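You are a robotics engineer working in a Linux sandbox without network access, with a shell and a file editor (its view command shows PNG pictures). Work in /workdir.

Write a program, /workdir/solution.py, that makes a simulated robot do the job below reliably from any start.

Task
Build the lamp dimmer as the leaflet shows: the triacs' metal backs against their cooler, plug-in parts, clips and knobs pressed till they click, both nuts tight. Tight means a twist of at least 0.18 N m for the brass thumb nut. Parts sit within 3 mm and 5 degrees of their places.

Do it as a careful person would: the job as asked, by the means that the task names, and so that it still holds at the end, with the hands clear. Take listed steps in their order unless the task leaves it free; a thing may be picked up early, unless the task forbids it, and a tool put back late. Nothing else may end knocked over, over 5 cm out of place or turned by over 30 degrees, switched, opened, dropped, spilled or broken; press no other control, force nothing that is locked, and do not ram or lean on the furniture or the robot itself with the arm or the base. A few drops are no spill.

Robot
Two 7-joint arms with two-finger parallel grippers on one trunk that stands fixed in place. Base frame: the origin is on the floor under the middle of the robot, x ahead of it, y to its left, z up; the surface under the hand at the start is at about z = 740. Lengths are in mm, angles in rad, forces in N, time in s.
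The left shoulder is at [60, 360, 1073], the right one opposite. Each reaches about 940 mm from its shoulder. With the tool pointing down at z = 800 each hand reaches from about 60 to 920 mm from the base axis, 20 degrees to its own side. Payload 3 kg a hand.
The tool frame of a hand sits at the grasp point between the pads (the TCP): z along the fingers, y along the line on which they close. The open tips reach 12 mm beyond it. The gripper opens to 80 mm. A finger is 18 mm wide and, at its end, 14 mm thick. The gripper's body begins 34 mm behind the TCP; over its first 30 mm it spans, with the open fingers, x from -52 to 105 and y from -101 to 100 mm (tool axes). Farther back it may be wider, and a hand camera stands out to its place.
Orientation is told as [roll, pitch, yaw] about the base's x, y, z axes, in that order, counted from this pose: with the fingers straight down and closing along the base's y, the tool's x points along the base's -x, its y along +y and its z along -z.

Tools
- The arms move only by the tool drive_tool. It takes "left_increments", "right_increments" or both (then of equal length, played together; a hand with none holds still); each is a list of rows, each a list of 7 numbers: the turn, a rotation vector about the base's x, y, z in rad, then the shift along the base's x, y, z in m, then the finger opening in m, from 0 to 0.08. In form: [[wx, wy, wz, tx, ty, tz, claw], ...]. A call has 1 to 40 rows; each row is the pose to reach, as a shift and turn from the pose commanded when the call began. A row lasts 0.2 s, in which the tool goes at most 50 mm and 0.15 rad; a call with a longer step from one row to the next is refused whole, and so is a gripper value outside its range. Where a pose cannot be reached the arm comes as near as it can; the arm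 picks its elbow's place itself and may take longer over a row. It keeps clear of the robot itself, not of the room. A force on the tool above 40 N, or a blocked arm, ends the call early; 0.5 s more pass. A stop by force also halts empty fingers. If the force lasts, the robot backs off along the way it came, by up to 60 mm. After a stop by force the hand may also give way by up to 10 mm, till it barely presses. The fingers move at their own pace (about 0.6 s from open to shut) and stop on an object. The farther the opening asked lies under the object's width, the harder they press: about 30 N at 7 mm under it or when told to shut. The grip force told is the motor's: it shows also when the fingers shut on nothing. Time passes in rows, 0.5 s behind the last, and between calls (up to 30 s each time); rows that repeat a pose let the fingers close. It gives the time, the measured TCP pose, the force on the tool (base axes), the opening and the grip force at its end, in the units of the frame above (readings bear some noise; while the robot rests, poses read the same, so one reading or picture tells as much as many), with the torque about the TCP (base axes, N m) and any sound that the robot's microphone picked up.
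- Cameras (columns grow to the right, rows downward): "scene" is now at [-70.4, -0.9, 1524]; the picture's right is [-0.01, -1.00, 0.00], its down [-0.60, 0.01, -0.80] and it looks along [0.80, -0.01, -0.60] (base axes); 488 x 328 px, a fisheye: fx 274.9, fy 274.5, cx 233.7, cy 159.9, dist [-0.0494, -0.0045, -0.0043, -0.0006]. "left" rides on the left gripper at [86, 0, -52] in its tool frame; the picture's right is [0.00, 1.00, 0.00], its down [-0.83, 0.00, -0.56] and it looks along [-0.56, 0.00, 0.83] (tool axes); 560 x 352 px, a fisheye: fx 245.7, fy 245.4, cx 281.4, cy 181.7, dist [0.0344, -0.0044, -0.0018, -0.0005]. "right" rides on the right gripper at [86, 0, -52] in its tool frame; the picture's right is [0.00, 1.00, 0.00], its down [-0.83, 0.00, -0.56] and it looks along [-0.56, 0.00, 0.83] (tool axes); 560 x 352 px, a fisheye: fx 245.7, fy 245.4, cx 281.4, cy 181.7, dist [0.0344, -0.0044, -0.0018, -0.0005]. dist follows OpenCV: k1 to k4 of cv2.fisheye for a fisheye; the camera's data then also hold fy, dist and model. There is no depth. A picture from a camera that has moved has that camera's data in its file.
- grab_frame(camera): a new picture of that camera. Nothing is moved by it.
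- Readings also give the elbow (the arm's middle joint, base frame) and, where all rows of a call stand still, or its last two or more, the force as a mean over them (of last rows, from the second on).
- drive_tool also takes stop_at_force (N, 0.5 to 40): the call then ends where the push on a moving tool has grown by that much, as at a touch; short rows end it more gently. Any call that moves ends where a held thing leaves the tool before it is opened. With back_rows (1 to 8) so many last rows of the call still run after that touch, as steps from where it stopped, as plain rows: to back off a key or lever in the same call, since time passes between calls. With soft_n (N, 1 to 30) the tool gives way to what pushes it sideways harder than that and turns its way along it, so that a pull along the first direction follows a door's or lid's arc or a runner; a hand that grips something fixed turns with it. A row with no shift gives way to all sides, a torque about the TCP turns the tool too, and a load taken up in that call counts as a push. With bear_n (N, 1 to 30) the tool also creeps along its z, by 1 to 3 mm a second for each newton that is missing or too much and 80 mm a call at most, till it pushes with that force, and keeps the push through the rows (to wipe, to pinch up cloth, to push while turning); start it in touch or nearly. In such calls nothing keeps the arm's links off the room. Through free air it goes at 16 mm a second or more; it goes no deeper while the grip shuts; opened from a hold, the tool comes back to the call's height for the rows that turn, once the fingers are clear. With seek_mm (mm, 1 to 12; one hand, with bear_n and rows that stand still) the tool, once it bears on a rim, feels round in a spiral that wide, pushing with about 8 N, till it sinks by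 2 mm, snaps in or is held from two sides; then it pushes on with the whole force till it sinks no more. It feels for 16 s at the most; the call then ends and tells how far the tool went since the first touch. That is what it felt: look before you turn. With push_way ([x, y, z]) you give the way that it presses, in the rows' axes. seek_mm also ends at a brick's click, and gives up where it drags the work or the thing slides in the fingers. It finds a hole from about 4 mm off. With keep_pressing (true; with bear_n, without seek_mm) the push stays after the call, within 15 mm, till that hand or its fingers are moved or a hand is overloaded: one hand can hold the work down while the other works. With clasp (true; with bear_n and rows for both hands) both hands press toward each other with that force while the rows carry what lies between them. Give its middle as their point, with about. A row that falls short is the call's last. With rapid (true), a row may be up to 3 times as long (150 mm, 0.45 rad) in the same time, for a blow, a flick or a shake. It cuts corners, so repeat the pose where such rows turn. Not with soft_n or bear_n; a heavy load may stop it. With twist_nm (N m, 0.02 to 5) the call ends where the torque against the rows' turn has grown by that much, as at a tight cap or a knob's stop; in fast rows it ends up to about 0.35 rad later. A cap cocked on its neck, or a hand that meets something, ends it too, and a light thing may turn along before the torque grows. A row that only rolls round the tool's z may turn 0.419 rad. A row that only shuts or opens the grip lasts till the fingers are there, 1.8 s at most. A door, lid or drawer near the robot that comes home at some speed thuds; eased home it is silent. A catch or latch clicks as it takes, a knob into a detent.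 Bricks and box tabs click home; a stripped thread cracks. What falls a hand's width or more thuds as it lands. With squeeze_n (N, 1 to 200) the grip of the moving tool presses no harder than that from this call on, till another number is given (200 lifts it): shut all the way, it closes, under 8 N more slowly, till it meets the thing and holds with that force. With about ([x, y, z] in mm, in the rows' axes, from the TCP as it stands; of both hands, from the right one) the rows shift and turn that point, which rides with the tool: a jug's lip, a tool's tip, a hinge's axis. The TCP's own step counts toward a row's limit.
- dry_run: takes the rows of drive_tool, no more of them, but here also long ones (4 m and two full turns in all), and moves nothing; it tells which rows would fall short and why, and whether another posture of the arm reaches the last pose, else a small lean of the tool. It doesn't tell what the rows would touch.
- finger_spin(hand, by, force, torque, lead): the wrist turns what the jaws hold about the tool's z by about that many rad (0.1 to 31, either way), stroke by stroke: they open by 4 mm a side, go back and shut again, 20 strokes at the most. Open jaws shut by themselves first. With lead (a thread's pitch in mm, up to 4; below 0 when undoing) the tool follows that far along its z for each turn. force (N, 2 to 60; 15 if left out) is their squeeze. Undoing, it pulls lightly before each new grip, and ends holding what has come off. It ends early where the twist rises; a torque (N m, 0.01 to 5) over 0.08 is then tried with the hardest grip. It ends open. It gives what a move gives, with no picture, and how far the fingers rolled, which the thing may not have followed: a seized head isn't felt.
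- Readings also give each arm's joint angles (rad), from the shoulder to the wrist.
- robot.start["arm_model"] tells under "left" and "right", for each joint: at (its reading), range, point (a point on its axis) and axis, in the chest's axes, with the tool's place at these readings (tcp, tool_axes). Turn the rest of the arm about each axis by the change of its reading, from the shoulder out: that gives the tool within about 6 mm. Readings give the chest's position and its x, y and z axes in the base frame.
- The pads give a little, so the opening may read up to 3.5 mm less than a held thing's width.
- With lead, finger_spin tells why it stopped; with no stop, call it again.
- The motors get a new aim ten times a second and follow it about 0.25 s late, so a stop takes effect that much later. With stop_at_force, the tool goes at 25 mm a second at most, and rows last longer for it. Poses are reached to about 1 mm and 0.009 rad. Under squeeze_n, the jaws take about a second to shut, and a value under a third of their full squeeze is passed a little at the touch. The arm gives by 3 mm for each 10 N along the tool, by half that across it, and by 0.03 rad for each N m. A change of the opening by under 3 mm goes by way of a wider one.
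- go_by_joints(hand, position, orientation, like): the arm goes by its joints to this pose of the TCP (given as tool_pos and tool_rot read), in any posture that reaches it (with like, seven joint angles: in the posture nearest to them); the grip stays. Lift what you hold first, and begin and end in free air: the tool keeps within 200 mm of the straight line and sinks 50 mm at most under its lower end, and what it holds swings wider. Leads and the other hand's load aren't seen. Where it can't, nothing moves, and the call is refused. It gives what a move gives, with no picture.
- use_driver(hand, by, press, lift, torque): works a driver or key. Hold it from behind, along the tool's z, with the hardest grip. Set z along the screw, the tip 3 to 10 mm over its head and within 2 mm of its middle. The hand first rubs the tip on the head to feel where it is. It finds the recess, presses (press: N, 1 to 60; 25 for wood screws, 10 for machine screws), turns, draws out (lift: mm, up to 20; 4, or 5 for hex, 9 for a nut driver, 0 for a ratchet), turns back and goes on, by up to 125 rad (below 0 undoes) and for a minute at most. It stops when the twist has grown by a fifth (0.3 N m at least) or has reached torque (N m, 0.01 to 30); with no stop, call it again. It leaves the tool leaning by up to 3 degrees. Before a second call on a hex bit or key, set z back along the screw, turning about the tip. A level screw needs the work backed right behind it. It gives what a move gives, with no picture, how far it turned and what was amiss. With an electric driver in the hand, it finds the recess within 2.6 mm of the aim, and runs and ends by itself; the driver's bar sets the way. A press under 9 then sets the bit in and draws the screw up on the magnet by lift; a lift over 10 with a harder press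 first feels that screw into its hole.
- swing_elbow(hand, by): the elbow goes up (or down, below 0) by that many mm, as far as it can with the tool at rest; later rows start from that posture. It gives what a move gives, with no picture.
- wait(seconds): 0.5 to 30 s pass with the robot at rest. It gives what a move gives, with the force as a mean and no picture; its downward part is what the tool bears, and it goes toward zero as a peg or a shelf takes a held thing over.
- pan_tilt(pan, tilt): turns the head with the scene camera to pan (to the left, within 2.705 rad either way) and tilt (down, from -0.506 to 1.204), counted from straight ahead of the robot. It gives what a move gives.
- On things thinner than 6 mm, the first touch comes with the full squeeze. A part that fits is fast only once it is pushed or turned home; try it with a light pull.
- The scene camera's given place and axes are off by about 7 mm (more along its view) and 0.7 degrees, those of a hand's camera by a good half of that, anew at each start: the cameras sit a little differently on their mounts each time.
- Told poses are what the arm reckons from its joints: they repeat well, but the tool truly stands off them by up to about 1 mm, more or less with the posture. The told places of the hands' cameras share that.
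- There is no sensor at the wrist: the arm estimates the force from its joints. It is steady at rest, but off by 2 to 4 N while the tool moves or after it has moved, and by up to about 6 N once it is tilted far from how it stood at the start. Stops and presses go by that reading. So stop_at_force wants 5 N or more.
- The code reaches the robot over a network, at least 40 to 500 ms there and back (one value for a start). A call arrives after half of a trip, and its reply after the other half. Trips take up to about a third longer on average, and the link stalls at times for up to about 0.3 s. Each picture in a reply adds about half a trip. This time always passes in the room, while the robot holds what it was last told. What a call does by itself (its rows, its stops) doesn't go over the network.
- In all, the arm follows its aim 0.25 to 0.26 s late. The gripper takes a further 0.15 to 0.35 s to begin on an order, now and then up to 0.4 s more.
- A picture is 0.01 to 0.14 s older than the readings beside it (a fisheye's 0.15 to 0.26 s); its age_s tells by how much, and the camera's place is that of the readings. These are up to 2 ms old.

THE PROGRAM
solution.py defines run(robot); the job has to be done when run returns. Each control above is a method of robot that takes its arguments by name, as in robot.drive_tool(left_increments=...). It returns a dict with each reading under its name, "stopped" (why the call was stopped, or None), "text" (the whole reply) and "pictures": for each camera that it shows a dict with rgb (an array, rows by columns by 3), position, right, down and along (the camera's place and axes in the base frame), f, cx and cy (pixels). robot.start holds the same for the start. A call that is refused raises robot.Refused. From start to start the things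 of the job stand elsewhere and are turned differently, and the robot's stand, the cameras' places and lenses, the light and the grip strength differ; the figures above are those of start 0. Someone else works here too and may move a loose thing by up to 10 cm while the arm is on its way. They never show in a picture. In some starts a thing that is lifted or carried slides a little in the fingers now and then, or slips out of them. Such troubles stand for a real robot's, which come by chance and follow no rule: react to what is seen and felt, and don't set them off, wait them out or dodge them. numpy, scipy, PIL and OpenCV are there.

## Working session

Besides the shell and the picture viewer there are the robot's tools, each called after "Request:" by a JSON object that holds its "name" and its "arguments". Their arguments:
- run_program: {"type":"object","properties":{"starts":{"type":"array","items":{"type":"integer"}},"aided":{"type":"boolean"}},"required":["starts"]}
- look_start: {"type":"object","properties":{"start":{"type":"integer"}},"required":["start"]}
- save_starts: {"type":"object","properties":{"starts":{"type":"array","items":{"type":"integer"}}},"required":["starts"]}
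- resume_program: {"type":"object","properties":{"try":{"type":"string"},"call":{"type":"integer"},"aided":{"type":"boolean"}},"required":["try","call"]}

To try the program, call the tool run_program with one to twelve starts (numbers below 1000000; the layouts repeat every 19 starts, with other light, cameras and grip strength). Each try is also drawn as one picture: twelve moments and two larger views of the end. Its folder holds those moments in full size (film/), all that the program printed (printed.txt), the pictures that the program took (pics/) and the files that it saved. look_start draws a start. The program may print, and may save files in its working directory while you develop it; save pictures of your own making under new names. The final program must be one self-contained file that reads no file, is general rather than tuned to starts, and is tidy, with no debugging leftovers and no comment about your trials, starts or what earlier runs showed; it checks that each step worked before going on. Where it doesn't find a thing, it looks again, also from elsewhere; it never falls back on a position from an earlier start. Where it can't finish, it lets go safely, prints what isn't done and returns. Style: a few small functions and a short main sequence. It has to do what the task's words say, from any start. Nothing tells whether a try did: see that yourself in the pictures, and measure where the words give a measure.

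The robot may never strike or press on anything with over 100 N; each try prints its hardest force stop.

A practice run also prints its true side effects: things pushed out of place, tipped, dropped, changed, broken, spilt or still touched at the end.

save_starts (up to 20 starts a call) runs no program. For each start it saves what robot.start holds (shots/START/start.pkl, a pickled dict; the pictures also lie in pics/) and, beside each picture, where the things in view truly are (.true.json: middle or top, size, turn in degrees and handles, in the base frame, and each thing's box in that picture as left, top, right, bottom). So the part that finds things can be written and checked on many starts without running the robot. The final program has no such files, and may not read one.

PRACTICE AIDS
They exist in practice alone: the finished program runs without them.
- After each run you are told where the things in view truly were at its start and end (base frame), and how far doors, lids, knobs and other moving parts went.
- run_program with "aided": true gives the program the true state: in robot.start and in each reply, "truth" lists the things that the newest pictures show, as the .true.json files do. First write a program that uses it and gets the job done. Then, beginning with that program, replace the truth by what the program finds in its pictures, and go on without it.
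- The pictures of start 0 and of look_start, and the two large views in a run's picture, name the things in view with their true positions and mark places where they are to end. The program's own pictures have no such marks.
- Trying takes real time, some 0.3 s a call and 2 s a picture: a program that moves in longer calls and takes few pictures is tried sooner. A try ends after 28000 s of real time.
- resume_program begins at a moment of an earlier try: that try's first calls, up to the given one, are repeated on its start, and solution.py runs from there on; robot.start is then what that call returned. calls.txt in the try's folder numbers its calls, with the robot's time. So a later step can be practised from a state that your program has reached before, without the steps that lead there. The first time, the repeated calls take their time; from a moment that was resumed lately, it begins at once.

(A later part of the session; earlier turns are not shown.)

```bash
cd /workdir && cat src/a_geom.py src/b_shapes.py
```

```text
"""Builds the lamp dimmer of the leaflet with two arms.

Every part is known as a few coloured convex solids. Parts are found by their colours and measured by
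their edges in the pictures of the hand cameras. Grips are chosen for clearance and reach, and a part
that lies on its side is passed from hand to hand. Lengths are in mm, poses are 4 x 4 matrices.
"""
import functools
import itertools
import warnings

import cv2
import numpy as np
from scipy.spatial import ConvexHull, cKDTree
from scipy.spatial.transform import Rotation

RANDOM = np.random.default_rng(0)


class Trouble(Exception):
    """A step did not work out."""


# ---------------------------------------------------------------- poses

def pose(place=(0, 0, 0), axes=np.eye(3)):
    T = np.eye(4)
    T[:3, :3], T[:3, 3] = axes, place
    return T


def shift(x=0, y=0, z=0):
    return pose((x, y, z))


def turn(axis, degrees):
    return pose(axes=Rotation.from_euler(axis, degrees, degrees=True).as_matrix())


def nudge(step):
    """The poses for steps of three shifts and a rotation vector."""
    step = np.asarray(step, float)
    T = np.zeros(step.shape[:-1] + (4, 4))
    T[..., :3, :3] = Rotation.from_rotvec(step[..., 3:]).as_matrix()
    T[..., :3, 3], T[..., 3, 3] = step[..., :3], 1
    return T


def inv(T):
    return np.linalg.inv(T)


def apply(T, points):
    return points @ np.swapaxes(T[..., :3, :3], -1, -2) + T[..., None, :3, 3]


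def norm(v):
    return np.sqrt(np.einsum('...i,...i->...', v, v))


def unit(v):
    return v / np.maximum(norm(v), 1e-9)[..., None]


def apart(A, B):
    """The distance in mm and the angle in degrees between two poses."""
    cosine = (np.einsum('...ij,...ij->...', A[..., :3, :3], B[..., :3, :3]) - 1) / 2
    return norm(A[..., :3, 3] - B[..., :3, 3]), np.degrees(np.arccos(np.clip(cosine, -1, 1)))


def directions(count):
    """Unit vectors spread evenly over the sphere."""
    z, around = 1 - (2 * np.arange(count) + 1) / count, np.arange(count) * 2.39996
    return np.c_[np.sqrt(1 - z * z) * np.cos(around), np.sqrt(1 - z * z) * np.sin(around), z]


def frame(z):
    """A turn that takes the z axis to a direction."""
    x = unit(np.cross([.1, .9, .3] if abs(z[1]) < .7 * norm(z) else [.9, .1, .3], z))
    return pose(axes=np.c_[x, np.cross(unit(z), x), unit(z)])


# ---------------------------------------------------------------- solids

SIGHTS = directions(150)


class Solid:
    """The convex hull of some corners, in one colour. Faint solids are not used for measuring."""

    def __init__(self, corners, colour, faint=False):
        self.corners, self.colour, self.faint = np.array(corners, float), colour, faint
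        hull = ConvexHull(self.corners)
        self.planes = np.unique(hull.equations.round(5) + 0., axis=0)
        self.middle = (self.corners.min(0) + self.corners.max(0)) / 2
        self.radius = norm(self.corners - self.middle).max()
        self.triangles, self.normals = self.corners[hull.simplices], hull.equations[:, :3]
        self.edges = [(*self.corners[np.delete(hull.simplices[i], k)], self.normals[i], self.normals[j])
                      for i, others in enumerate(hull.neighbors) for k, j in enumerate(others)
                      if j > i and self.normals[i] @ self.normals[j] < .9999]

    def distance(self, points):
        """About how far points lie outside; below zero inside."""
        return (self.planes[:, :3] @ points.T + self.planes[:, 3:]).max(0)

    def moved(self, T):
        return Solid(apply(T, self.corners), self.colour, self.faint)

    def entry(self, origin, rays):
        """How far the rays run till they enter; infinite where they miss or start close by."""
        slope = self.planes[:, :3] @ rays.T + 1e-12
        run = -(self.planes[:, :3] @ np.atleast_2d(origin).T + self.planes[:, 3:]) / slope
        enter, leave = np.where(slope < 0, run, -np.inf).max(0), np.where(slope > 0, run, np.inf).min(0)
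        return np.where((enter < leave) & (enter > 20), enter, np.inf)


def box(x, y, width, depth, low, high, colour, faint=False):
    return Solid(list(itertools.product((x - width / 2, x + width / 2), (y - depth / 2, y + depth / 2), (low, high))),
                 colour, faint)


def drum(x, y, diameter, low, high, colour, faint=False):
    around = np.linspace(0, 2 * np.pi, 20 if diameter > 10 and not faint else 12, endpoint=False)
    return Solid([(x + diameter / 2 * np.cos(a), y + diameter / 2 * np.sin(a), z) for a in around for z in (low, high)],
                 colour, faint)


class Shape:
    """Solids in one frame, with sample points on their edges and faces."""

    def __init__(self, solids, spacing=1.5):
        self.solids, self.spacing = solids, spacing
        self.corners = np.vstack([s.corners for s in solids])
        self.middle = (self.corners.min(0) + self.corners.max(0)) / 2
        self.radius = norm(self.corners - self.middle).max()
        self.edges = self.dotted([s for s in solids if not s.faint], spacing)
        self.wire = self.dotted(solids, max(spacing, 3))[:, 0]

    @staticmethod
    def dotted(solids, spacing):
        """Points along the edges, each with its edge's direction and the normals of the two faces."""
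        a, b, left, right = np.array([edge for s in solids for edge in s.edges]).reshape(-1, 4, 3).swapaxes(0, 1)
        count = np.ceil(norm(b - a) / spacing).astype(int)
        edge = np.repeat(np.arange(len(count)), count)
        share = (np.arange(len(edge)) - (np.cumsum(count) - count)[edge] + .5) / count[edge]
        return np.stack([a[edge] + (b - a)[edge] * share[:, None], unit(b - a)[edge], left[edge], right[edge]], 1)

    def unhidden(self, points, slack):
        """Which points can be seen along each line of sight."""
        depth = self.cast((points + 300 * SIGHTS[:, None]).reshape(-1, 3), np.repeat(-SIGHTS, len(points), 0))[0]
        return depth.reshape(len(SIGHTS), -1) > 300 - slack

    def skin(self):
        """Points on the faces, their colours, and the area that each shows to each line of sight."""
        solids = [s for s in self.solids if s.colour != 'glass']
        areas = [norm(np.cross(*(s.triangles[:, 1:] - s.triangles[:, :1]).swapaxes(0, 1))) / 2 for s in solids]
        shares, rows = np.array([area.sum() ** .5 for area in areas]), []
        for solid, area, count in zip(solids, areas, np.ceil(300 * shares / shares.sum()).astype(int)):
            face = np.searchsorted(np.cumsum(area), (np.arange(count) + .5) / count * area.sum())
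            a, b = np.sqrt((np.arange(count) * .7549 + .5) % 1), (np.arange(count) * .5698 + .5) % 1
            point = np.einsum('kn,nkc->nc', [1 - a, a * (1 - b), a * b], solid.triangles[face])
            rows.append(np.c_[point, solid.normals[face] * area.sum() / count, np.full(count, COLOUR[solid.colour])])
        point, normal, colour = np.split(np.vstack(rows), [3, 6], 1)
        shown = np.clip(SIGHTS @ normal.T, 0, None) * self.unhidden(point, .01)
        used = shown.any(0)
        return point[used], colour[used, 0].astype(np.int32), shown[:, used].astype(np.float32)

    def rims(self):
        """Points on the edges, their directions, and the length that each shows to each line of sight."""
        solids = [s for s in self.solids if s.colour != 'glass']
        point, tangent, left, right = self.dotted(solids, self.spacing).swapaxes(0, 1)
        faces_a, faces_b, sharp = SIGHTS @ left.T > 0, SIGHTS @ right.T > 0, (left * right).sum(1) < .8
        shown = np.where(faces_a != faces_b, 1, .6 * faces_a * sharp) * np.sqrt(1.0001 - (SIGHTS @ tangent.T) ** 2)
        used = np.flatnonzero(shown.any(0))
        stride = len(used) // 300 + 1
        used = used[::stride]
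        shown = shown[:, used] * self.unhidden(point[used], .3) * self.spacing * stride
        return point[used], tangent[used], shown.astype(np.float32)

    def cast(self, origin, rays):
        """The distance and the colour of what each ray meets first; glass lets rays pass."""
        depth, colour = np.full(len(rays), np.inf), np.full(len(rays), COLOUR['unknown'])
        for solid in self.solids:
            offset = solid.middle - origin
            along = (offset * rays).sum(-1) if offset.ndim > 1 else rays @ offset
            near = np.flatnonzero((offset * offset).sum(-1) - along * along < solid.radius ** 2)
            if len(near) and solid.colour != 'glass':
                run = solid.entry(origin[near] if origin.ndim > 1 else origin, rays[near])
                first = run < depth[near]
                depth[near[first]], colour[near[first]] = run[first], COLOUR[solid.colour]
        return depth, colour


class Thing:
    """A shape at a pose."""

    def __init__(self, shape, T):
        self.shape, self.T = shape, T

    @property
    def middle(self):
        return self.T[:3, :3] @ self.shape.middle + self.T[:3, 3]


def cast(things, origin, rays):
    """The distance and the colour of what each ray meets first among the things."""
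    depth, colour = np.full(len(rays), np.inf), np.full(len(rays), COLOUR['unknown'])
    for thing in things:
        offset = thing.middle - origin
        along = (offset * rays).sum(-1) if offset.ndim > 1 else rays @ offset
        near = np.flatnonzero((offset * offset).sum(-1) - along * along < thing.shape.radius ** 2)
        if len(near):
            start = ((origin[near] if origin.ndim > 1 else origin) - thing.T[:3, 3]) @ thing.T[:3, :3]
            run, met = thing.shape.cast(start, rays[near] @ thing.T[:3, :3])
            first = run < depth[near]
            depth[near[first]], colour[near[first]] = run[first], met[first]
    return depth, colour


def gaps(shape, poses, things, limit=8.):
    """How far the shape stays from the things at each of its poses, up to a limit; below zero it cuts in."""
    gap = np.full(len(poses), float(limit))
    corners = apply(poses, shape.corners)
    low, high = corners.min((0, 1)) - limit, corners.max((0, 1)) + limit
    things = [t for t in things if norm(t.middle - np.clip(t.middle, low, high)) < t.shape.radius]
    wire = np.vstack([apply(t.T, t.shape.wire) for t in things] + [np.zeros((0, 3))]).astype(np.float32)
    back = inv(poses)
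    for solid in shape.solids if len(wire) else []:
        span = apply(poses, solid.corners)
        lows, highs = span.min(1) - limit, span.max(1) + limit
        near = wire[((wire > lows.min(0)) & (wire < highs.max(0))).all(1)]
        if len(near):
            rows = np.flatnonzero(((highs > near.min(0)) & (lows < near.max(0))).all(1))
            rows = rows[cKDTree((lows + highs)[rows]).indices] if len(rows) > 16 else rows
            for chunk in np.split(rows, range(16, len(rows), 16)) if len(rows) else []:
                points = near[((near > lows[chunk].min(0)) & (near < highs[chunk].max(0))).all(1)]
                planes = (solid.planes @ back[chunk]).astype(np.float32)
                gap[chunk] = np.minimum(gap[chunk], (planes[..., :3] @ points.T + planes[..., 3:]).max(1).min(1, initial=limit))
    owner = np.repeat(np.arange(len(poses)), len(shape.corners))
    for thing in things:
        points = apply(inv(thing.T), corners.reshape(-1, 3))
        near = np.flatnonzero(((points > thing.shape.corners.min(0) - limit)
                               & (points < thing.shape.corners.max(0) + limit)).all(1))
        for solid in thing.shape.solids if len(near) else []:
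            np.minimum.at(gap, owner[near], solid.distance(points[near]))
    return gap


# ---------------------------------------------------------------- what things look like
# Each material's red, green and blue where the mat is 1, 1, 1, and how far it strays from them in
# brightness, in red against blue and in green (a triangular root of the covariance of the logarithms).

TINTS = dict(
    unknown=(.6, .6, .6, .8, 0, .3, 0, 0, .2),
    glass=(.6, .6, .6, .8, 0, .3, 0, 0, .2),
    pin=(.6, .6, .6, .8, 0, .3, 0, 0, .2),
    metal=(.62, .61, .60, .31, .016, .063, -.030, -.021, .041),
    mat=(.95, .95, .95, .17, .000, .021, .000, .000, .013),
    table=(.48, .65, .84, .18, -.002, .038, -.000, -.003, .014),
    pink=(.80, .53, .57, .43, -.018, .029, .004, -.009, .018),
    grey=(.50, .51, .54, .46, -.005, .029, -.002, .003, .015),
    dark=(.12, .13, .13, .45, -.119, .259, -.010, .032, .045),
    slate=(.28, .26, .27, .36, -.006, .066, .005, -.020, .026),
    black=(.18, .19, .19, .40, -.000, .048, -.003, .003, .021),
    blue=(.34, .41, .54, .39, .005, .050, -.001, .002, .016),
    green=(.28, .52, .37, .26, .017, .041, -.027, -.032, .033),
    white=(1.17, 1.14, 1.12, .26, -.015, .024, -.006, .003, .013),
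    line=(1.05, .94, .57, .17, -.052, .105, -.018, .036, .015),
    yellow=(.89, .76, .33, .41, -.096, .140, -.038, .055, .017),
    red=(.95, .36, .34, .23, -.020, .078, .006, -.021, .020),
    brass=(1.02, .84, .45, .42, -.001, .094, -.006, .010, .019),
    coil=(.79, .62, .24, .32, -.075, .107, -.017, .033, .031),
    pad=(.23, .22, .23, .19, -.003, .034, .000, .000, .017),
    hand=(.76, .77, .80, .21, -.002, .027, -.000, -.000, .013))
COLOUR = {name: k for k, name in enumerate(TINTS)}
TINT, SPREAD = np.split(np.array(list(TINTS.values()), np.float32), [3], 1)
BOTH = (-1, 1)

# The kit's frame lies on the mat under the base: x along the base, y to its back, z up.
KIT = Shape(
    [box(0, 0, 759, 298.6, -8, -.1, 'dark', faint=True), box(0, 0, 759, 298.6, -.1, 0, 'mat'), box(0, 0, 210.8, 141, 0, 11.8, 'grey')]
    + [solid for s in BOTH for solid in (box(0, 144.6 * s, 752, 3, -1, .02, 'line', faint=True),
                                         box(374.5 * s, 0, 3, 292, -1, .02, 'line', faint=True))]
    + [solid for s in BOTH for solid in (drum(85 * s, 0, 8.6, 12, 76.6, 'metal'), drum(85 * s, 0, 6, 76.6, 87.7, 'metal'),
                                         box(0, 61 * s, 100, 2, 12, 16, 'grey', faint=True))]
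    + [solid for s in BOTH for t in BOTH for solid in (box(109.5 * s, 64.7 * t, 6, 25.6, 0, 7, 'grey'),
                                                       box(99.7 * s, 74.5 * t, 25.6, 6, 0, 7, 'grey'))]
    + [drum(x, y, 7.7, 12, 20, 'grey') for x, y in ((-70, -48), (70, -48), (-70, 48), (70, 48), (0, -27), (0, 8))], 3)
HOLDERS = [Shape([solid], 3) for solid in (
    [box(x, -115, 26, 15.2, 0, 13.5, 'pink') for x in (160, 205)]
    + [box(x, -51.5, 14, 22, 0, 10, 'pink') for x in (263, 347)]
    + [box(x, -112, 16, 33.4, 0, 10.5, 'pink') for x in (-160, -210)]
    + [box(x, -115, 38, 15.4, 0, 10.5, 'pink') for x in (-270, -330)]
    + [box(-300, -58, 30.8, 15.8, 0, 10.5, 'pink')]
    + [box(x, -55, 15.4, 7.3, 0, 15.5, 'grey') for x in (160, 205)]
    + [drum(x, -115, 5, 0, 9, 'grey', faint=True) for x in (265, 325)]
    + [drum(x, -52, 4.5, 0, 6.5, 'grey', faint=True) for x in (-160, -220)]
    + [box(x, 70, 8, 100, 0, 10, 'grey') for x in (192, 328)])]
TABLE = Shape([box(0, 180, 1200, 760, -60, -8, 'table', faint=True)], 500)
WALL = Shape([box(810, 0, 400, 3000, -200, 1200, 'unknown', faint=True)], 500)
LEAFLET = Shape([Solid([(x, y, z) for x in (-210, 210) for y, z in ((0, 0), (101.6, 279), (200, 0))], 'unknown')], 8)

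# The parts' frames lie as the kit's does once they are built in; z is 0 where they rest.
BOARD = Shape(
    [box(0, 0, 189.8, 119.8, -1.6, 0, 'green'), box(0, -43, 24.2, 10.3, 0, 9.1, 'white')]
    + [solid for s in BOTH for solid in (
        box(21 * s, -11, 31.8, 10.3, 0, 9.1, 'white'), box(58 * s, -4, 12.3, 27.2, 0, 9.1, 'white'),
        box(22 * s, 26, 21.2, 9.2, 0, 14, 'white'), box(76 * s, 46, 21.6, 13.6, 0, 14.5, 'green'),
        drum(40 * s, -43, 17.8, 0, 17.5, 'metal'), drum(40 * s, -43, 6, 17.5, 73, 'metal'),
        drum(84.8 * s, 0, 13.8, 0, .1, 'brass'), drum(42 * s, 43.6, 8.5, 0, .1, 'brass'))], 3)
TRIAC = Shape([box(0, 0, 15.6, 4.6, 0, 20.9, 'slate'), box(0, 2.3, 13.3, .2, .3, 20.6, 'metal')]
              + [box(x, 0, 1.2, .8, -12, 0, 'pin') for x in (-5.4, 0, 5.4)])
COOLER = Shape(
    [box(0, -10.5, 91.5, 2.7, 14.6, 35, 'black')]
    + [box(x * s, 1.5, 1.5, 21, 14.6, 31, 'black') for x in (3, 9, 34) for s in BOTH]
    + [solid for s in BOTH for solid in (box(41.9 * s, 1.5, 7.7, 21, 0, 31, 'black'), drum(42 * s, 2, 3.6, -7.5, 0, 'pin'))], 2)
CLIP = Shape([box(0, 0, 13.5, 5.3, 15.3, 25, 'blue'), box(0, 0, 14, 11.7, 13.8, 15.3, 'blue')]
             + [Solid([(x, y * s, z) for x in (-7, 7) for y, z in ((4.4, 14.3), (5.9, 14.3), (5.5, 0), (7, 0))], 'blue') for s in BOTH])
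CHOKE = Shape([box(0, 0, 14.9, 27.7, 0, 3.2, 'black')]
              + [drum(0, 0, d, -x, x, colour).moved(shift(z=16.1) @ turn('y', 90)) for d, x, colour in ((24, 5, 'coil'), (10.7, 5.1, 'unknown'))]
              + [box(0, 9 * s, 1.6, 1.6, -7.8, 0, 'pin') for s in BOTH])
CAPACITOR = Shape([box(0, 0, 25.8, 9.7, 0, 18.6, 'yellow')] + [box(11.25 * s, 0, 1.6, 1.6, -7.8, 0, 'pin') for s in BOTH])
FUSE = Shape([box(0, 0, 23.4, 9.6, 0, 17.6, 'red')] + [box(7.5 * s, 0, 1.6, 1.6, -7.8, 0, 'pin') for s in BOTH])
COVER = Shape([box(0, 0, 205.2, 134.8, 0, 68, 'glass'), box(0, 7, 67, 11.6, 83, 92.7, 'black')]
              + [solid for s in BOTH for solid in (box(29.7 * s, 7, 7.5, 11.6, 68, 83, 'black'),
                                                   box(40 * s, -20.6, 30.4, 8.4, 68, 68.2, 'white'))], 3)
NUT = Shape([drum(0, 0, 25.6, 5.5, 15, 'brass'), drum(0, 0, 14, 0, 5.5, 'brass'), drum(0, 0, 6.7, -.1, 15.1, 'dark')])
KNOB = Shape([drum(0, 0, 22.4, 0, 16.5, 'black'), drum(0, 0, 17.2, 16.5, 16.9, 'white')])

# The hand in its tool frame; a finger's frame lies on the face of its pad.
TIP = [(x * s, z) for s in BOTH for x, z in ((8.8, -5.2), (8.8, 9.1), (5.7, 12.1))]
FINGER = [Solid([(x, y, z) for x, z in TIP for y in (0, 9.2)], 'pad'),
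          Solid([(x, y, z) for x, z in TIP for y in (9.2, 14)], 'hand', faint=True),
          Solid([(9.5 * s, y, z) for s in BOTH for y, z in ((6, -5.2), (15, -5.2), (16, -22), (26, -22))], 'hand', faint=True),
          box(0, 18, 21, 17, -34, -22, 'hand', faint=True)]
PALM = [Solid([(x * s, 101 * t, z) for s in BOTH for t in BOTH for x, z in ((18, -34), (21, -60), (31, -112))], 'hand', faint=True),
        box(-38, 0, 28, 32, -83, -43, 'hand', faint=True), box(87.5, 0, 35, 28, -85, -48, 'hand', faint=True),
        box(50, 0, 60, 28, -105, -78, 'hand', faint=True), box(0, 0, 150, 150, -168, -112, 'hand', faint=True),
        box(0, 0, 100, 100, -290, -168, 'hand', faint=True)]
LINK = Shape([Solid(directions(20) * 78, 'hand', faint=True)], 40)


@functools.lru_cache(maxsize=None)
def hand(width):
    """The whole hand at an opening."""
    return Shape([solid.moved(turn('z', side) @ shift(y=width / 2)) for side in (0, 180) for solid in FINGER] + PALM, 1)
```

```bash
cd /workdir && cat src/c_vision.py src/d_kinds.py src/d_search.py
```

```text
# ---------------------------------------------------------------- pictures

class View:
    """A picture with its camera's pose and the robot's hands as they stood in it."""

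    def __init__(self, picture, T, hands, white):
        self.rgb = picture['rgb'].astype(np.float32) / np.float32(white)
        self.T, self.hands = T, hands
        self.focal, self.centre = np.array([picture['f'], picture['fy']]), np.array([picture['cx'], picture['cy']])
        self.bend = np.r_[picture['dist'][::-1], 1]

    @property
    def eye(self):
        return self.T[:3, 3]

    def pixels(self, points):
        """Where points of the camera's frame show."""
        radius = np.maximum(np.hypot(points[..., 0], points[..., 1]), 1e-9)
        angle = np.arctan2(radius, points[..., 2])
        return self.centre + self.focal * points[..., :2] * (angle * np.polyval(self.bend, angle ** 2) / radius)[..., None]

    def project(self, points):
        return self.pixels((points - self.eye) @ self.T[:3, :3])

    def rays(self, pixels):
        flat = (pixels - self.centre) / self.focal
        angle = bent = norm(flat)
        for _ in range(3):
            angle = bent / np.polyval(self.bend, angle ** 2)
        return np.concatenate([unit(flat) * np.sin(angle)[..., None], np.cos(angle)[..., None]], -1) @ self.T[:3, :3].T

    def shows(self, pixels, rim=4):
        size = np.array(self.rgb.shape[1::-1])
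        return ((pixels > rim) & (pixels < size - 1 - rim)).all(-1) & (norm(pixels - self.centre) < 278 - rim)

    def colours(self, pixels):
        """The colours at a table of pixel positions."""
        return cv2.remap(self.rgb, pixels.astype(np.float32), None, cv2.INTER_CUBIC, borderMode=cv2.BORDER_REPLICATE)


# ---------------------------------------------------------------- measuring by edges

def outline(view, thing, others, most=500):
    """The thing's edges that the view shows: points in its frame, pixels, normals, expected contrasts."""
    eye = (view.eye - thing.T[:3, 3]) @ thing.T[:3, :3]
    point, tangent, left, right = thing.shape.edges.swapaxes(0, 1)
    faces_a, faces_b = ((eye - point) * left).sum(1) > 0, ((eye - point) * right).sum(1) > 0
    glass = thing.shape.solids[0].colour == 'glass'
    keep = np.flatnonzero((faces_a != faces_b) | ((faces_a | glass) & ((left * right).sum(1) < .8)))
    world = apply(thing.T, point[keep])
    pixel = view.project(world)
    along = view.project(world + tangent[keep] @ thing.T[:3, :3].T * .1) - pixel
    inside = np.flatnonzero(view.shows(pixel) & (norm(along) > .04 * view.focal[0] / norm(world - view.eye)))
    inside = inside[::len(inside) // most + 1]
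    point, world, pixel, normal = point[keep][inside], world[inside], pixel[inside], unit(along[inside]) @ [[0, 1], [-1, 0]]
    rays = view.rays(np.vstack([pixel + normal * side for side in (-.9, 0, .9)]))
    depth, colour = (a.reshape(3, -1) for a in cast([thing, *others], view.eye, rays))
    free = depth[1] > norm(world - view.eye) - 1
    contrast = TINT[colour[2]] - TINT[colour[0]]
    contrast[(colour[[0, 2]] <= COLOUR['metal']).any(0)] = 0
    return point[free], pixel[free], normal[free], contrast[free]


def match(view, pixel, normal, contrast, reach):
    """How far along its normal the best edge of the picture lies from each point, and how clear it is."""
    steps = np.arange(-reach - 1.5, reach + 1.75, .5)
    line = pixel[:, None] + normal[:, None] * steps[:, None]
    side = (normal @ [[0, -1], [1, 0]])[:, None]
    strip = sum(view.colours(line + side * k) for k in (-1, 0, 1)) / 3
    slope = strip[:, 3:-1] + strip[:, 4:] - strip[:, 1:-3] - strip[:, :-4]
    size = norm(contrast)[:, None]
    answer = np.where(size > .1, np.einsum('nsc,nc->ns', slope, unit(contrast)), .6 * norm(slope))
    peak = (answer[:, 1:-1] >= answer[:, :-2]) & (answer[:, 1:-1] > answer[:, 2:])
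    clear = np.clip(answer[:, 1:-1] * peak / (.25 + .5 * size), 0, None)
    clear = clear ** 2 / (clear ** 2 + .1)
    best = (clear * (1 - .5 * (steps[3:-3] / reach) ** 2)).argmax(1)
    row = np.arange(len(best))
    a, b, c = (answer[row, best + k] for k in range(3))
    offset = steps[3:-3][best] + .25 * np.clip((c - a) / np.maximum(2 * b - a - c, 1e-6), -1, 1)
    return offset, clear[row, best]


def adjust(sights, spread, reaches):
    """Finds the step that lays model edges on picture edges, and how well they then agree.

    sights(step) lists (view, camera's pose, thing, things round it); spread is how large each number
    of the step may be expected to be; reaches are the search widths in pixels, round by round."""
    step, spread = np.zeros(len(spread)), np.asarray(spread, float)
    for reach in reaches:
        found = []
        for view, camera, thing, others in sights(step):
            kept, view.T = view.T, camera
            point, pixel, normal, contrast = outline(view, thing, others)
            view.T = kept
            offset, clear = match(view, pixel, normal, contrast, reach) if len(point) else (np.zeros(0),) * 2
            found.append((point, pixel + normal * offset[:, None], normal, clear))

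        def misses(trial):
            return np.concatenate([((view.pixels(apply(inv(camera) @ thing.T, point)) - target) * normal).sum(1)
                                   for (view, camera, thing, _), (point, target, normal, _) in zip(sights(trial), found)])

        clear, miss = np.concatenate([f[3] for f in found]), misses(step)
        slopes = np.array([(misses(step + row) - miss) * 1e3 for row in np.diag(spread * 1e-3)]).T
        change = np.zeros(len(step))
        for width in np.array([.8, .6, .45, .35, .3, .3]) * reach:
            weight = clear / (1 + ((miss + slopes @ change) / width) ** 2) ** 2 * 4 / reach ** 2
            curvature = slopes.T * weight @ slopes + np.eye(len(step))
            change = -np.linalg.solve(curvature, slopes.T * weight @ miss + step / spread)
        step, miss = step + change * spread, miss + slopes @ change
    return step, clear / (1 + (miss / .8) ** 4)


def measure(thing, views, others, mm=3., degrees=6., reaches=(4, 3, 2, 2)):
    """The thing's pose as its edges give it, and the evidence of each edge point."""
    centre = shift(*thing.shape.middle)

    def moved(step):
        return thing.T @ centre @ nudge(step) @ inv(centre)

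    def sights(step):
        trial = Thing(thing.shape, moved(step))
        return [(view, view.T, trial, others + view.hands) for view in views]

    step, evidence = adjust(sights, np.r_[np.ones(3) * mm, np.ones(3) * np.radians(degrees)], reaches)
    return moved(step), evidence


# ---------------------------------------------------------------- the kinds of parts

class Kind:
    """A kind of part: its shape, what to look for and at what height, and which turns leave it the same."""

    def __init__(self, name, shape, colour, heights, tilt, folds, count):
        self.name, self.shape, self.colour, self.heights, self.count = name, shape, COLOUR[colour], heights, count
        self.same = np.array([turn('z', 360 * k / folds) for k in range(folds)])
        marks = np.vstack([s.corners for s in shape.solids if s.colour == colour][:1 if colour == 'green' else None])
        self.mark, self.reach = (marks.min(0) + marks.max(0)) / 2, np.sqrt(np.sort(np.ptp(marks, axis=0))[1:].prod()) / 3.5
        step = 8 if shape.radius > 60 else 20
        ups = np.vstack([[0, 0, 1], directions(41000 // step ** 2)])
        ups, self.folds = np.array([frame(up) for up in ups[ups[:, 2] >= np.cos(np.radians(tilt))]]), folds
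        self.turns = (ups[:, None] @ [turn('z', a) for a in range(0, 360 // folds, step)]).reshape(-1, 4, 4) @ shift(*-self.mark)


KINDS = {kind.name: kind for kind in (
    Kind('board', BOARD, 'green', (8,), 22, 1, 1), Kind('cover', COVER, 'black', (86,), 1, 1, 1),
    Kind('cooler', COOLER, 'black', (8, 26), 180, 1, 1), Kind('triac', TRIAC, 'slate', (-2, 26), 180, 1, 2),
    Kind('clip', CLIP, 'blue', (-2, 8), 180, 2, 2), Kind('choke', CHOKE, 'coil', (-2, 8, 17), 180, 2, 2),
    Kind('fuse', FUSE, 'red', (-2, 8, 17), 180, 2, 1), Kind('capacitor', CAPACITOR, 'yellow', (-2, 8, 17), 180, 2, 2),
    Kind('nut', NUT, 'brass', (-2, 8), 180, 18, 2), Kind('knob', KNOB, 'black', (-2, 8), 180, 18, 2))}


for name, entry, high, seats in (
        ('board', 68, 100, [(0, 0, 0)]), ('triac', 12, 70, [(22 * s, 26, 14) for s in BOTH]), ('cooler', 21, 90, [(0, 41.3, 0)]),
        ('clip', 14, 60, [(22 * s, 27.7, 21.2) for s in BOTH]), ('choke', 8, 70, [(58 * s, -4, 9.1) for s in BOTH]),
        ('fuse', 8, 70, [(0, -43, 9.1)]), ('capacitor', 8, 70, [(21 * s, -11, 9.1) for s in BOTH]), ('cover', 17, 105, [(0, 0, -9.8)]),
        ('nut', 8, 50, [(85 * s, 0, 58.2) for s in BOTH]), ('knob', 12, 50, [(40 * s, -43, 61) for s in BOTH])):
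    KINDS[name].entry, KINDS[name].high, KINDS[name].seats = entry, high, seats
ORDER = 'board triac cooler clip choke fuse capacitor cover nut knob'.split()


class Part(Thing):
    """A part of the dimmer; seat is its pose in the board's frame once it is built in."""

    def __init__(self, kind, T):
        super().__init__(kind.shape, T)
        self.kind, self.seat, self.score, self.colour_fit, self.edge_fit = kind, None, 0, 0, 0

    @property
    def mark(self):
        return apply(self.T, self.kind.mark[None])[0]

    @property
    def is_there(self):
        return self.edge_fit > .38 and self.colour_fit > 1


class Ground:
    """The heights of the fixed things, to tell how well a pose rests on them."""

    def __init__(self, kit):
        grid = np.stack([*np.meshgrid(np.arange(-600., 600, 2), np.arange(-300., 500, 2), indexing='ij')], -1).reshape(-1, 2)
        things = [Thing(shape, np.eye(4)) for shape in (KIT, *HOLDERS)]
        depth = cast(things, np.c_[grid + 1, np.full(len(grid), 200.)], np.tile([0., 0, -1], (len(grid), 1)))[0]
        height = np.maximum(200 - depth, -8).reshape(600, 400)
        self.low, self.high, self.back = cv2.erode(height, np.ones((4, 4))), cv2.dilate(height, np.ones((5, 5))), inv(kit)
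        self.kit = kit

    def prior(self, shape):
        """A cost for poses that sink into the ground or hang over it; pins may stick in foam."""
        points = shape.wire[::len(shape.wire) // 120 + 1]

        def cost(poses):
            x, y, z = np.moveaxis(apply(self.back @ poses, points), -1, 0)
            cell = np.clip(x / 2 + 300, 0, 599).astype(int), np.clip(y / 2 + 150, 0, 399).astype(int)
            sunk = (np.minimum(self.low[cell], np.where(points[:, 2] < -1.7, 0, 99)) - z).max(1)
            hung = (z - self.high[cell]).min(1)
            return -min(shape.radius, 25) * (np.clip(sunk - .7, 0, 20) * 3 + np.clip(hung - 1.2, 0, 4) * 1.5)
        return cost


CUBE = np.array([pose(axes=axes) for axes in Rotation.create_group('O').as_matrix()])


def settle(kind, poses, patches, views, things, prior):
    """Lays the first few different poses exactly on the edges; returns them as parts, best first."""
    parts = []
    for _ in range(3):
        if len(poses):
            T, evidence = measure(Thing(kind.shape, poses[0]), views, things, 1.5, 4, (6, 4, 3, 2, 2) if kind.shape.radius > 40 else (3, 2, 2))
            poses = poses[apart(poses[:, None] @ kind.same, poses[0])[1].min(1) > 15]
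            part, (gain, area) = Part(kind, T), fitness(kind.shape, patches, T[None])[:, 0]
            part.score, part.colour_fit, part.edge_fit = gain + prior(T[None])[0], gain / (area + 20), evidence.sum() / (len(evidence) + 10)
            parts.append(part)
    parts.sort(key=lambda part: -part.score)
    return parts[:1] + [part for part in parts if apart(part.T @ kind.same, parts[0].T)[1].min() > 25]


def track(part, views, things, mm=2., degrees=6., axes=None):
    """The part where the views show it, near where it was; the spreads may differ along some axes."""
    patches = [Patch(view, part.middle, part.shape.radius + 3 * np.max(mm) + 4, things) for view in views]
    centre = pose(part.middle, np.eye(3) if axes is None else axes[:3, :3])
    spread = np.r_[np.ones(3) * mm, np.ones(3) * np.radians(degrees)]

    def prior(poses):
        change = inv(centre) @ poses @ inv(part.T) @ centre
        step = np.c_[change[:, :3, 3], Rotation.from_matrix(change[:, :3, :3]).as_rotvec()]
        return -part.shape.radius * np.log1p((step / spread) ** 2 / 2).sum(1)

    starts = centre @ nudge(RANDOM.normal(size=(400, 6)) * spread * np.linspace(0, 1.5, 400)[:, None]) @ inv(centre) @ part.T
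    poses, _ = climb(part.shape, patches, starts, np.max(mm) / 2, np.max(degrees) / 2, prior, 5, 14)
    return settle(part.kind, poses, patches, views, things, prior)[0]


def scan(kind, place, views, things, prior):
    """Rough poses, in any turn, of a part whose coloured body lies near a place; also their scores and the patches."""
    large = kind.shape.radius > 60
    patches = [Patch(view, place, norm(kind.shape.corners - kind.mark).max() + kind.reach + 6, things) for view in views]
    return *climb(kind.shape, patches, shift(*place) @ kind.turns, kind.reach * .6, 5 if large else 12, prior, 8, 24 if large else 12), patches


def discover(guess, views, things, prior):
    """The likely poses of a part that lies near a guess, in any turn, as parts."""
    kind, large = guess.kind, guess.shape.radius > 60
    poses, _, patches = scan(kind, guess.mark, views, things, prior)
    flips = shift(*kind.mark) @ (np.array([turn('z', 0), turn('z', 180)]) if large else CUBE) @ shift(*-kind.mark)
    starts = [poses, poses[0] @ flips, guess.T @ flips, shift(*Part(kind, poses[0]).mark) @ kind.turns]
    poses, _ = climb(kind.shape, patches, np.vstack(starts), kind.reach * .3, 4 if large else 9, prior, 14, 20)
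    return settle(kind, poses, patches, views, things, prior)


def warm_places(kinds, views, things, kit):
    """Places where the kinds' colours show in all views and nothing known explains them."""
    xs, ys = np.arange(-560., 560, 3), np.arange(-200., 290, 3)
    planes = {z: apply(kit, np.stack([*np.meshgrid(xs, ys, indexing='ij'), np.full((len(xs), len(ys)), z)], -1))
              for kind in kinds for z in kind.heights}
    heat, weights = {(kind, z): 0 for kind in kinds for z in kind.heights}, dict.fromkeys(planes, .05)
    for view in views:
        grid = np.stack(np.meshgrid(*(np.arange(0., size, 2) for size in view.rgb.shape[1::-1])), -1)
        _, depth, gain = gains(view, view.rays(grid), things)
        for z, points in planes.items():
            where, far = (view.project(points) / 2).astype(np.float32), norm(points - view.eye)
            weight = (cv2.remap(depth.reshape(grid.shape[:2]), where, None, cv2.INTER_NEAREST) > far - 25) * (250 / far) ** 3
            weights[z] = weights[z] + weight
            for kind in (kind for kind in kinds if z in kind.heights):
                heat[kind, z] += weight * cv2.remap(np.maximum(gain[:, kind.colour], -.5).reshape(grid.shape[:2]), where, None, cv2.INTER_LINEAR)
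    sky = points.reshape(-1, 3) + [0, 0, 400 - z]
    roof = 400 - cast(things, sky, np.tile([0., 0, -1], (len(sky), 1)))[0].reshape(len(xs), len(ys))
    for kind in kinds:
        maps = np.array([cv2.GaussianBlur(heat[kind, z] / weights[z], None, kind.reach / 4) * (roof < z + 5) for z in kind.heights])
        top, reach = maps.max(0), 2 * int(kind.reach / 2) + 3
        peaks = np.argwhere((top == cv2.dilate(top, np.ones((reach, reach)))) & (top > .1))
        for i, j in sorted(peaks, key=lambda peak: -top[tuple(peak)])[:2 * kind.count + 8]:
            yield kind, planes[kind.heights[maps[:, i, j].argmax()]][i, j]


def best_views(views, place, things, count):
    """The nearest views in which nothing known hides a place."""
    def hidden(view):
        return cast(things + view.hands, view.eye, unit(place - view.eye)[None])[0][0] < norm(place - view.eye) - 15
    return sorted((view for view in views if view.shows(view.project(place), 15) and not hidden(view)),
                  key=lambda view: norm(place - view.eye))[:count]


def spot(wanted, views, things, ground):
    """Finds parts of the wanted kinds, which are listed once for each part, among the known things."""
    guesses, found, wanted = [], [], list(wanted)
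    for kind, place in warm_places(list(dict.fromkeys(wanted)), views, things, ground.kit):
        near = best_views(views, place, things, 5)
        if near:
            poses, score, _ = scan(kind, place, near, things, ground.prior(kind.shape))
            guesses.append((score[0], Part(kind, poses[0]), near))
    for score, part, near in sorted(guesses, key=lambda guess: -guess[0]):
        if part.kind in wanted and score > 100 and not overlaps(part, found):
            part = discover(part, near, things + found, ground.prior(part.shape))[0]
            if part.is_there and not overlaps(part, found + things):
                wanted.remove(part.kind)
                found.append(part)
    return found


def overlaps(part, others):
    others = [other for other in others if other.shape is LEAFLET or isinstance(other, Part) and other.shape is not COVER]
    return any(norm(part.middle - other.middle) < 10 for other in others) or gaps(part.shape, part.T[None], others)[0] < -3


# ---------------------------------------------------------------- finding by colours

def tones(rgb):
    return np.log(np.maximum(rgb, 0) + .05) @ np.float32([[1 / 3, .5, -.25], [1 / 3, 0, .5], [1 / 3, -.5, -.25]])


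def likeness(rgb):
    """The log likelihood of each colour under each material."""
    roots = np.zeros((len(TINT), 3, 3), np.float32)
    roots[:, [0, 1, 1, 2, 2, 2], [0, 0, 1, 0, 1, 2]] = SPREAD
    scale = inv(roots)
    off = (tones(rgb) @ scale.reshape(-1, 3).T).reshape(len(rgb), len(TINT), 3) - (scale @ tones(TINT)[..., None])[..., 0]
    return -4 * np.log1p(np.einsum('nck,nck->nc', off, off) / 5) - np.log(np.linalg.det(roots))


def gains(view, rays, things):
    """For a table of rays: the colours, how far the known things are, and how much better each material fits."""
    pixels = view.project(view.eye + rays)
    table, shown = view.colours(pixels), np.flatnonzero(view.shows(pixels))
    rgb = table.reshape(-1, 3)[shown]
    depth, gain = np.zeros(table.size // 3, np.float32), np.zeros((table.size // 3, len(TINT)), np.float32)
    depth[shown], known = cast(things + view.hands, view.eye, rays.reshape(-1, 3)[shown])
    flat = np.isin(known, (COLOUR['mat'], COLOUR['table']))
    light = np.median(rgb[flat].sum(1) / TINT[known[flat]].sum(1)) if flat.sum() > 200 else 1
    likely = likeness(rgb / np.float32(np.clip(light, .6, 1.3)))
    anything, ground = (likely[:, [COLOUR[name] for name in names.split()]].max(1)
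                        for names in ('unknown grey black slate white mat table', 'unknown mat table pink'))
    expected = np.where(known == COLOUR['unknown'], anything, np.maximum(likely[np.arange(len(known)), known], ground - 1.5))
    gain[shown] = np.clip(likely - expected[:, None], -3, 3)
    return table, depth, gain


def ridges(rgb):
    """The picture's edges as complex numbers: up to 1 in size, at twice the angle of the edge's normal."""
    tone = cv2.GaussianBlur(np.log(np.maximum(rgb, 0) + .15), None, .8)
    down, across = np.gradient(tone, axis=(0, 1))
    edge = ((across + 1j * down) ** 2).mean(-1).astype(np.complex64)
    size = np.abs(edge)
    return (edge / (size + .025 ** 2 + .5 * (cv2.dilate(size, np.ones((5, 5))) - size))).ravel()


def thin_lines(rgb, width):
    """A gain for pins, which may have any colour: how far each pixel stands out from those round it."""
    tone = np.clip(np.log(cv2.GaussianBlur(np.maximum(rgb, 0), None, .7) + .15) * 90 + 180, 0, 255).astype(np.uint8)
    apart_by = norm(tone - cv2.medianBlur(tone, int(width * 1.6) * 2 + 3).astype(np.float32))
    return (np.clip(apart_by, 4, 20).ravel() - 8) * .8


class Patch:
    """The gains and the edges in a square cut out of a view round a place."""

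    def __init__(self, view, centre, radius, things):
        far = norm(centre - view.eye)
        half = radius / np.sqrt(max(far ** 2 - radius ** 2, radius ** 2 / 3))
        self.size = int(np.clip(2 * half * view.focal[0], 16, 160))
        self.focal, self.weight = self.size / 2 / half, min(150 / far, 1.2) ** 2
        camera = shift(*view.eye) @ frame(centre - view.eye)
        grid = (np.arange(self.size) + .5 - self.size / 2) / self.focal
        rays = unit(np.stack([*np.meshgrid(grid, grid), np.ones((self.size, self.size))], -1))
        rgb, depth, self.gain = gains(view, rays @ camera[:3, :3].T, things)
        self.gain[:, COLOUR['pin']] = thin_lines(rgb, 1.6 * self.focal / far)
        self.depth, self.back, self.edges = (depth * rays[..., 2].ravel() + 2).astype(np.float32), inv(camera), ridges(rgb)

    def find(self, local, points):
        """Where the points show at each pose: as slopes and as pixels, and whether nothing known hides them."""
        x, y, z = turned(local, points) + local[:, :, 3].T[..., None]
        x, y = x / z, y / z
        column, row = (np.clip(a * self.focal + self.size / 2, 0, self.size - 1).astype(np.int32) for a in (x, y))
        pixel = row * self.size + column
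        return x, y, pixel, z < self.depth[pixel]

    def score(self, shape, poses, sharp):
        """For each pose: the gain summed over the area shown, the edges found along the rims shown, and that area."""
        local = (self.back @ poses)[:, :3].astype(np.float32)
        sight = ((-np.einsum('nc,nck->nk', local[:, :, 3], local[:, :, :3]) - shape.middle) @ SIGHTS.T).argmax(1)
        points, colours, shown = shape.skin
        _, _, pixel, free = self.find(local, points)
        area = shown[sight] * free
        total = np.einsum('ns,ns->n', area, self.gain.ravel()[pixel * len(TINT) + colours])
        if sharp:
            points, tangents, shown = shape.rims
            (x, y, pixel, free), (u, v, w) = self.find(local, points), turned(local, tangents)
            u, v, edge = u - x * w, v - y * w, self.edges[pixel]
            agree = ((v * v - u * u) * edge.real - 2 * u * v * edge.imag) / (u * u + v * v + 1e-9)
            total += sharp * np.einsum('ns,ns->n', shown[sight] * free, np.maximum(agree, 0) ** 2 - .25)
        return self.weight * np.array([total, area.sum(1)])


def turned(local, vectors):
    return (local[:, :, :3].swapaxes(0, 1).reshape(-1, 3) @ vectors.T.astype(np.float32)).reshape(3, len(local), -1)


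def fitness(shape, patches, poses, sharp=10):
    return sum(patch.score(shape, poses, sharp) for patch in patches) / sum(patch.weight for patch in patches)


def climb(shape, patches, poses, mm, degrees, prior=lambda poses: 0, keep=12, rounds=20):
    """Improves the best of some poses by random steps; returns them, best first, with their scores."""
    centre = shift(*shape.middle)
    score = fitness(shape, patches, poses, 0)[0] + prior(poses)
    for k, scale in enumerate(np.geomspace(1, .12, rounds)):
        best = np.argsort(-score)[:int(keep * max(1, 12 * .7 ** k))]
        poses, count = poses[best], max(6, 20 * keep // len(best))
        steps = RANDOM.normal(size=(len(poses), count, 6)) * np.repeat([mm, np.radians(degrees)], 3) * scale
        steps *= RANDOM.random(steps.shape) < .6
        steps[:, 0] = 0
        trials = (poses[:, None] @ centre @ nudge(steps.reshape(-1, 6)).reshape(-1, count, 4, 4) @ inv(centre)).reshape(-1, 4, 4)
        scores = (fitness(shape, patches, trials, 10 * (k > 1))[0] + prior(trials)).reshape(-1, count)
        poses, score = trials[np.arange(len(poses)) * count + scores.argmax(1)], scores.max(1)
    return poses[np.argsort(-score)], np.sort(score)[::-1]
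```

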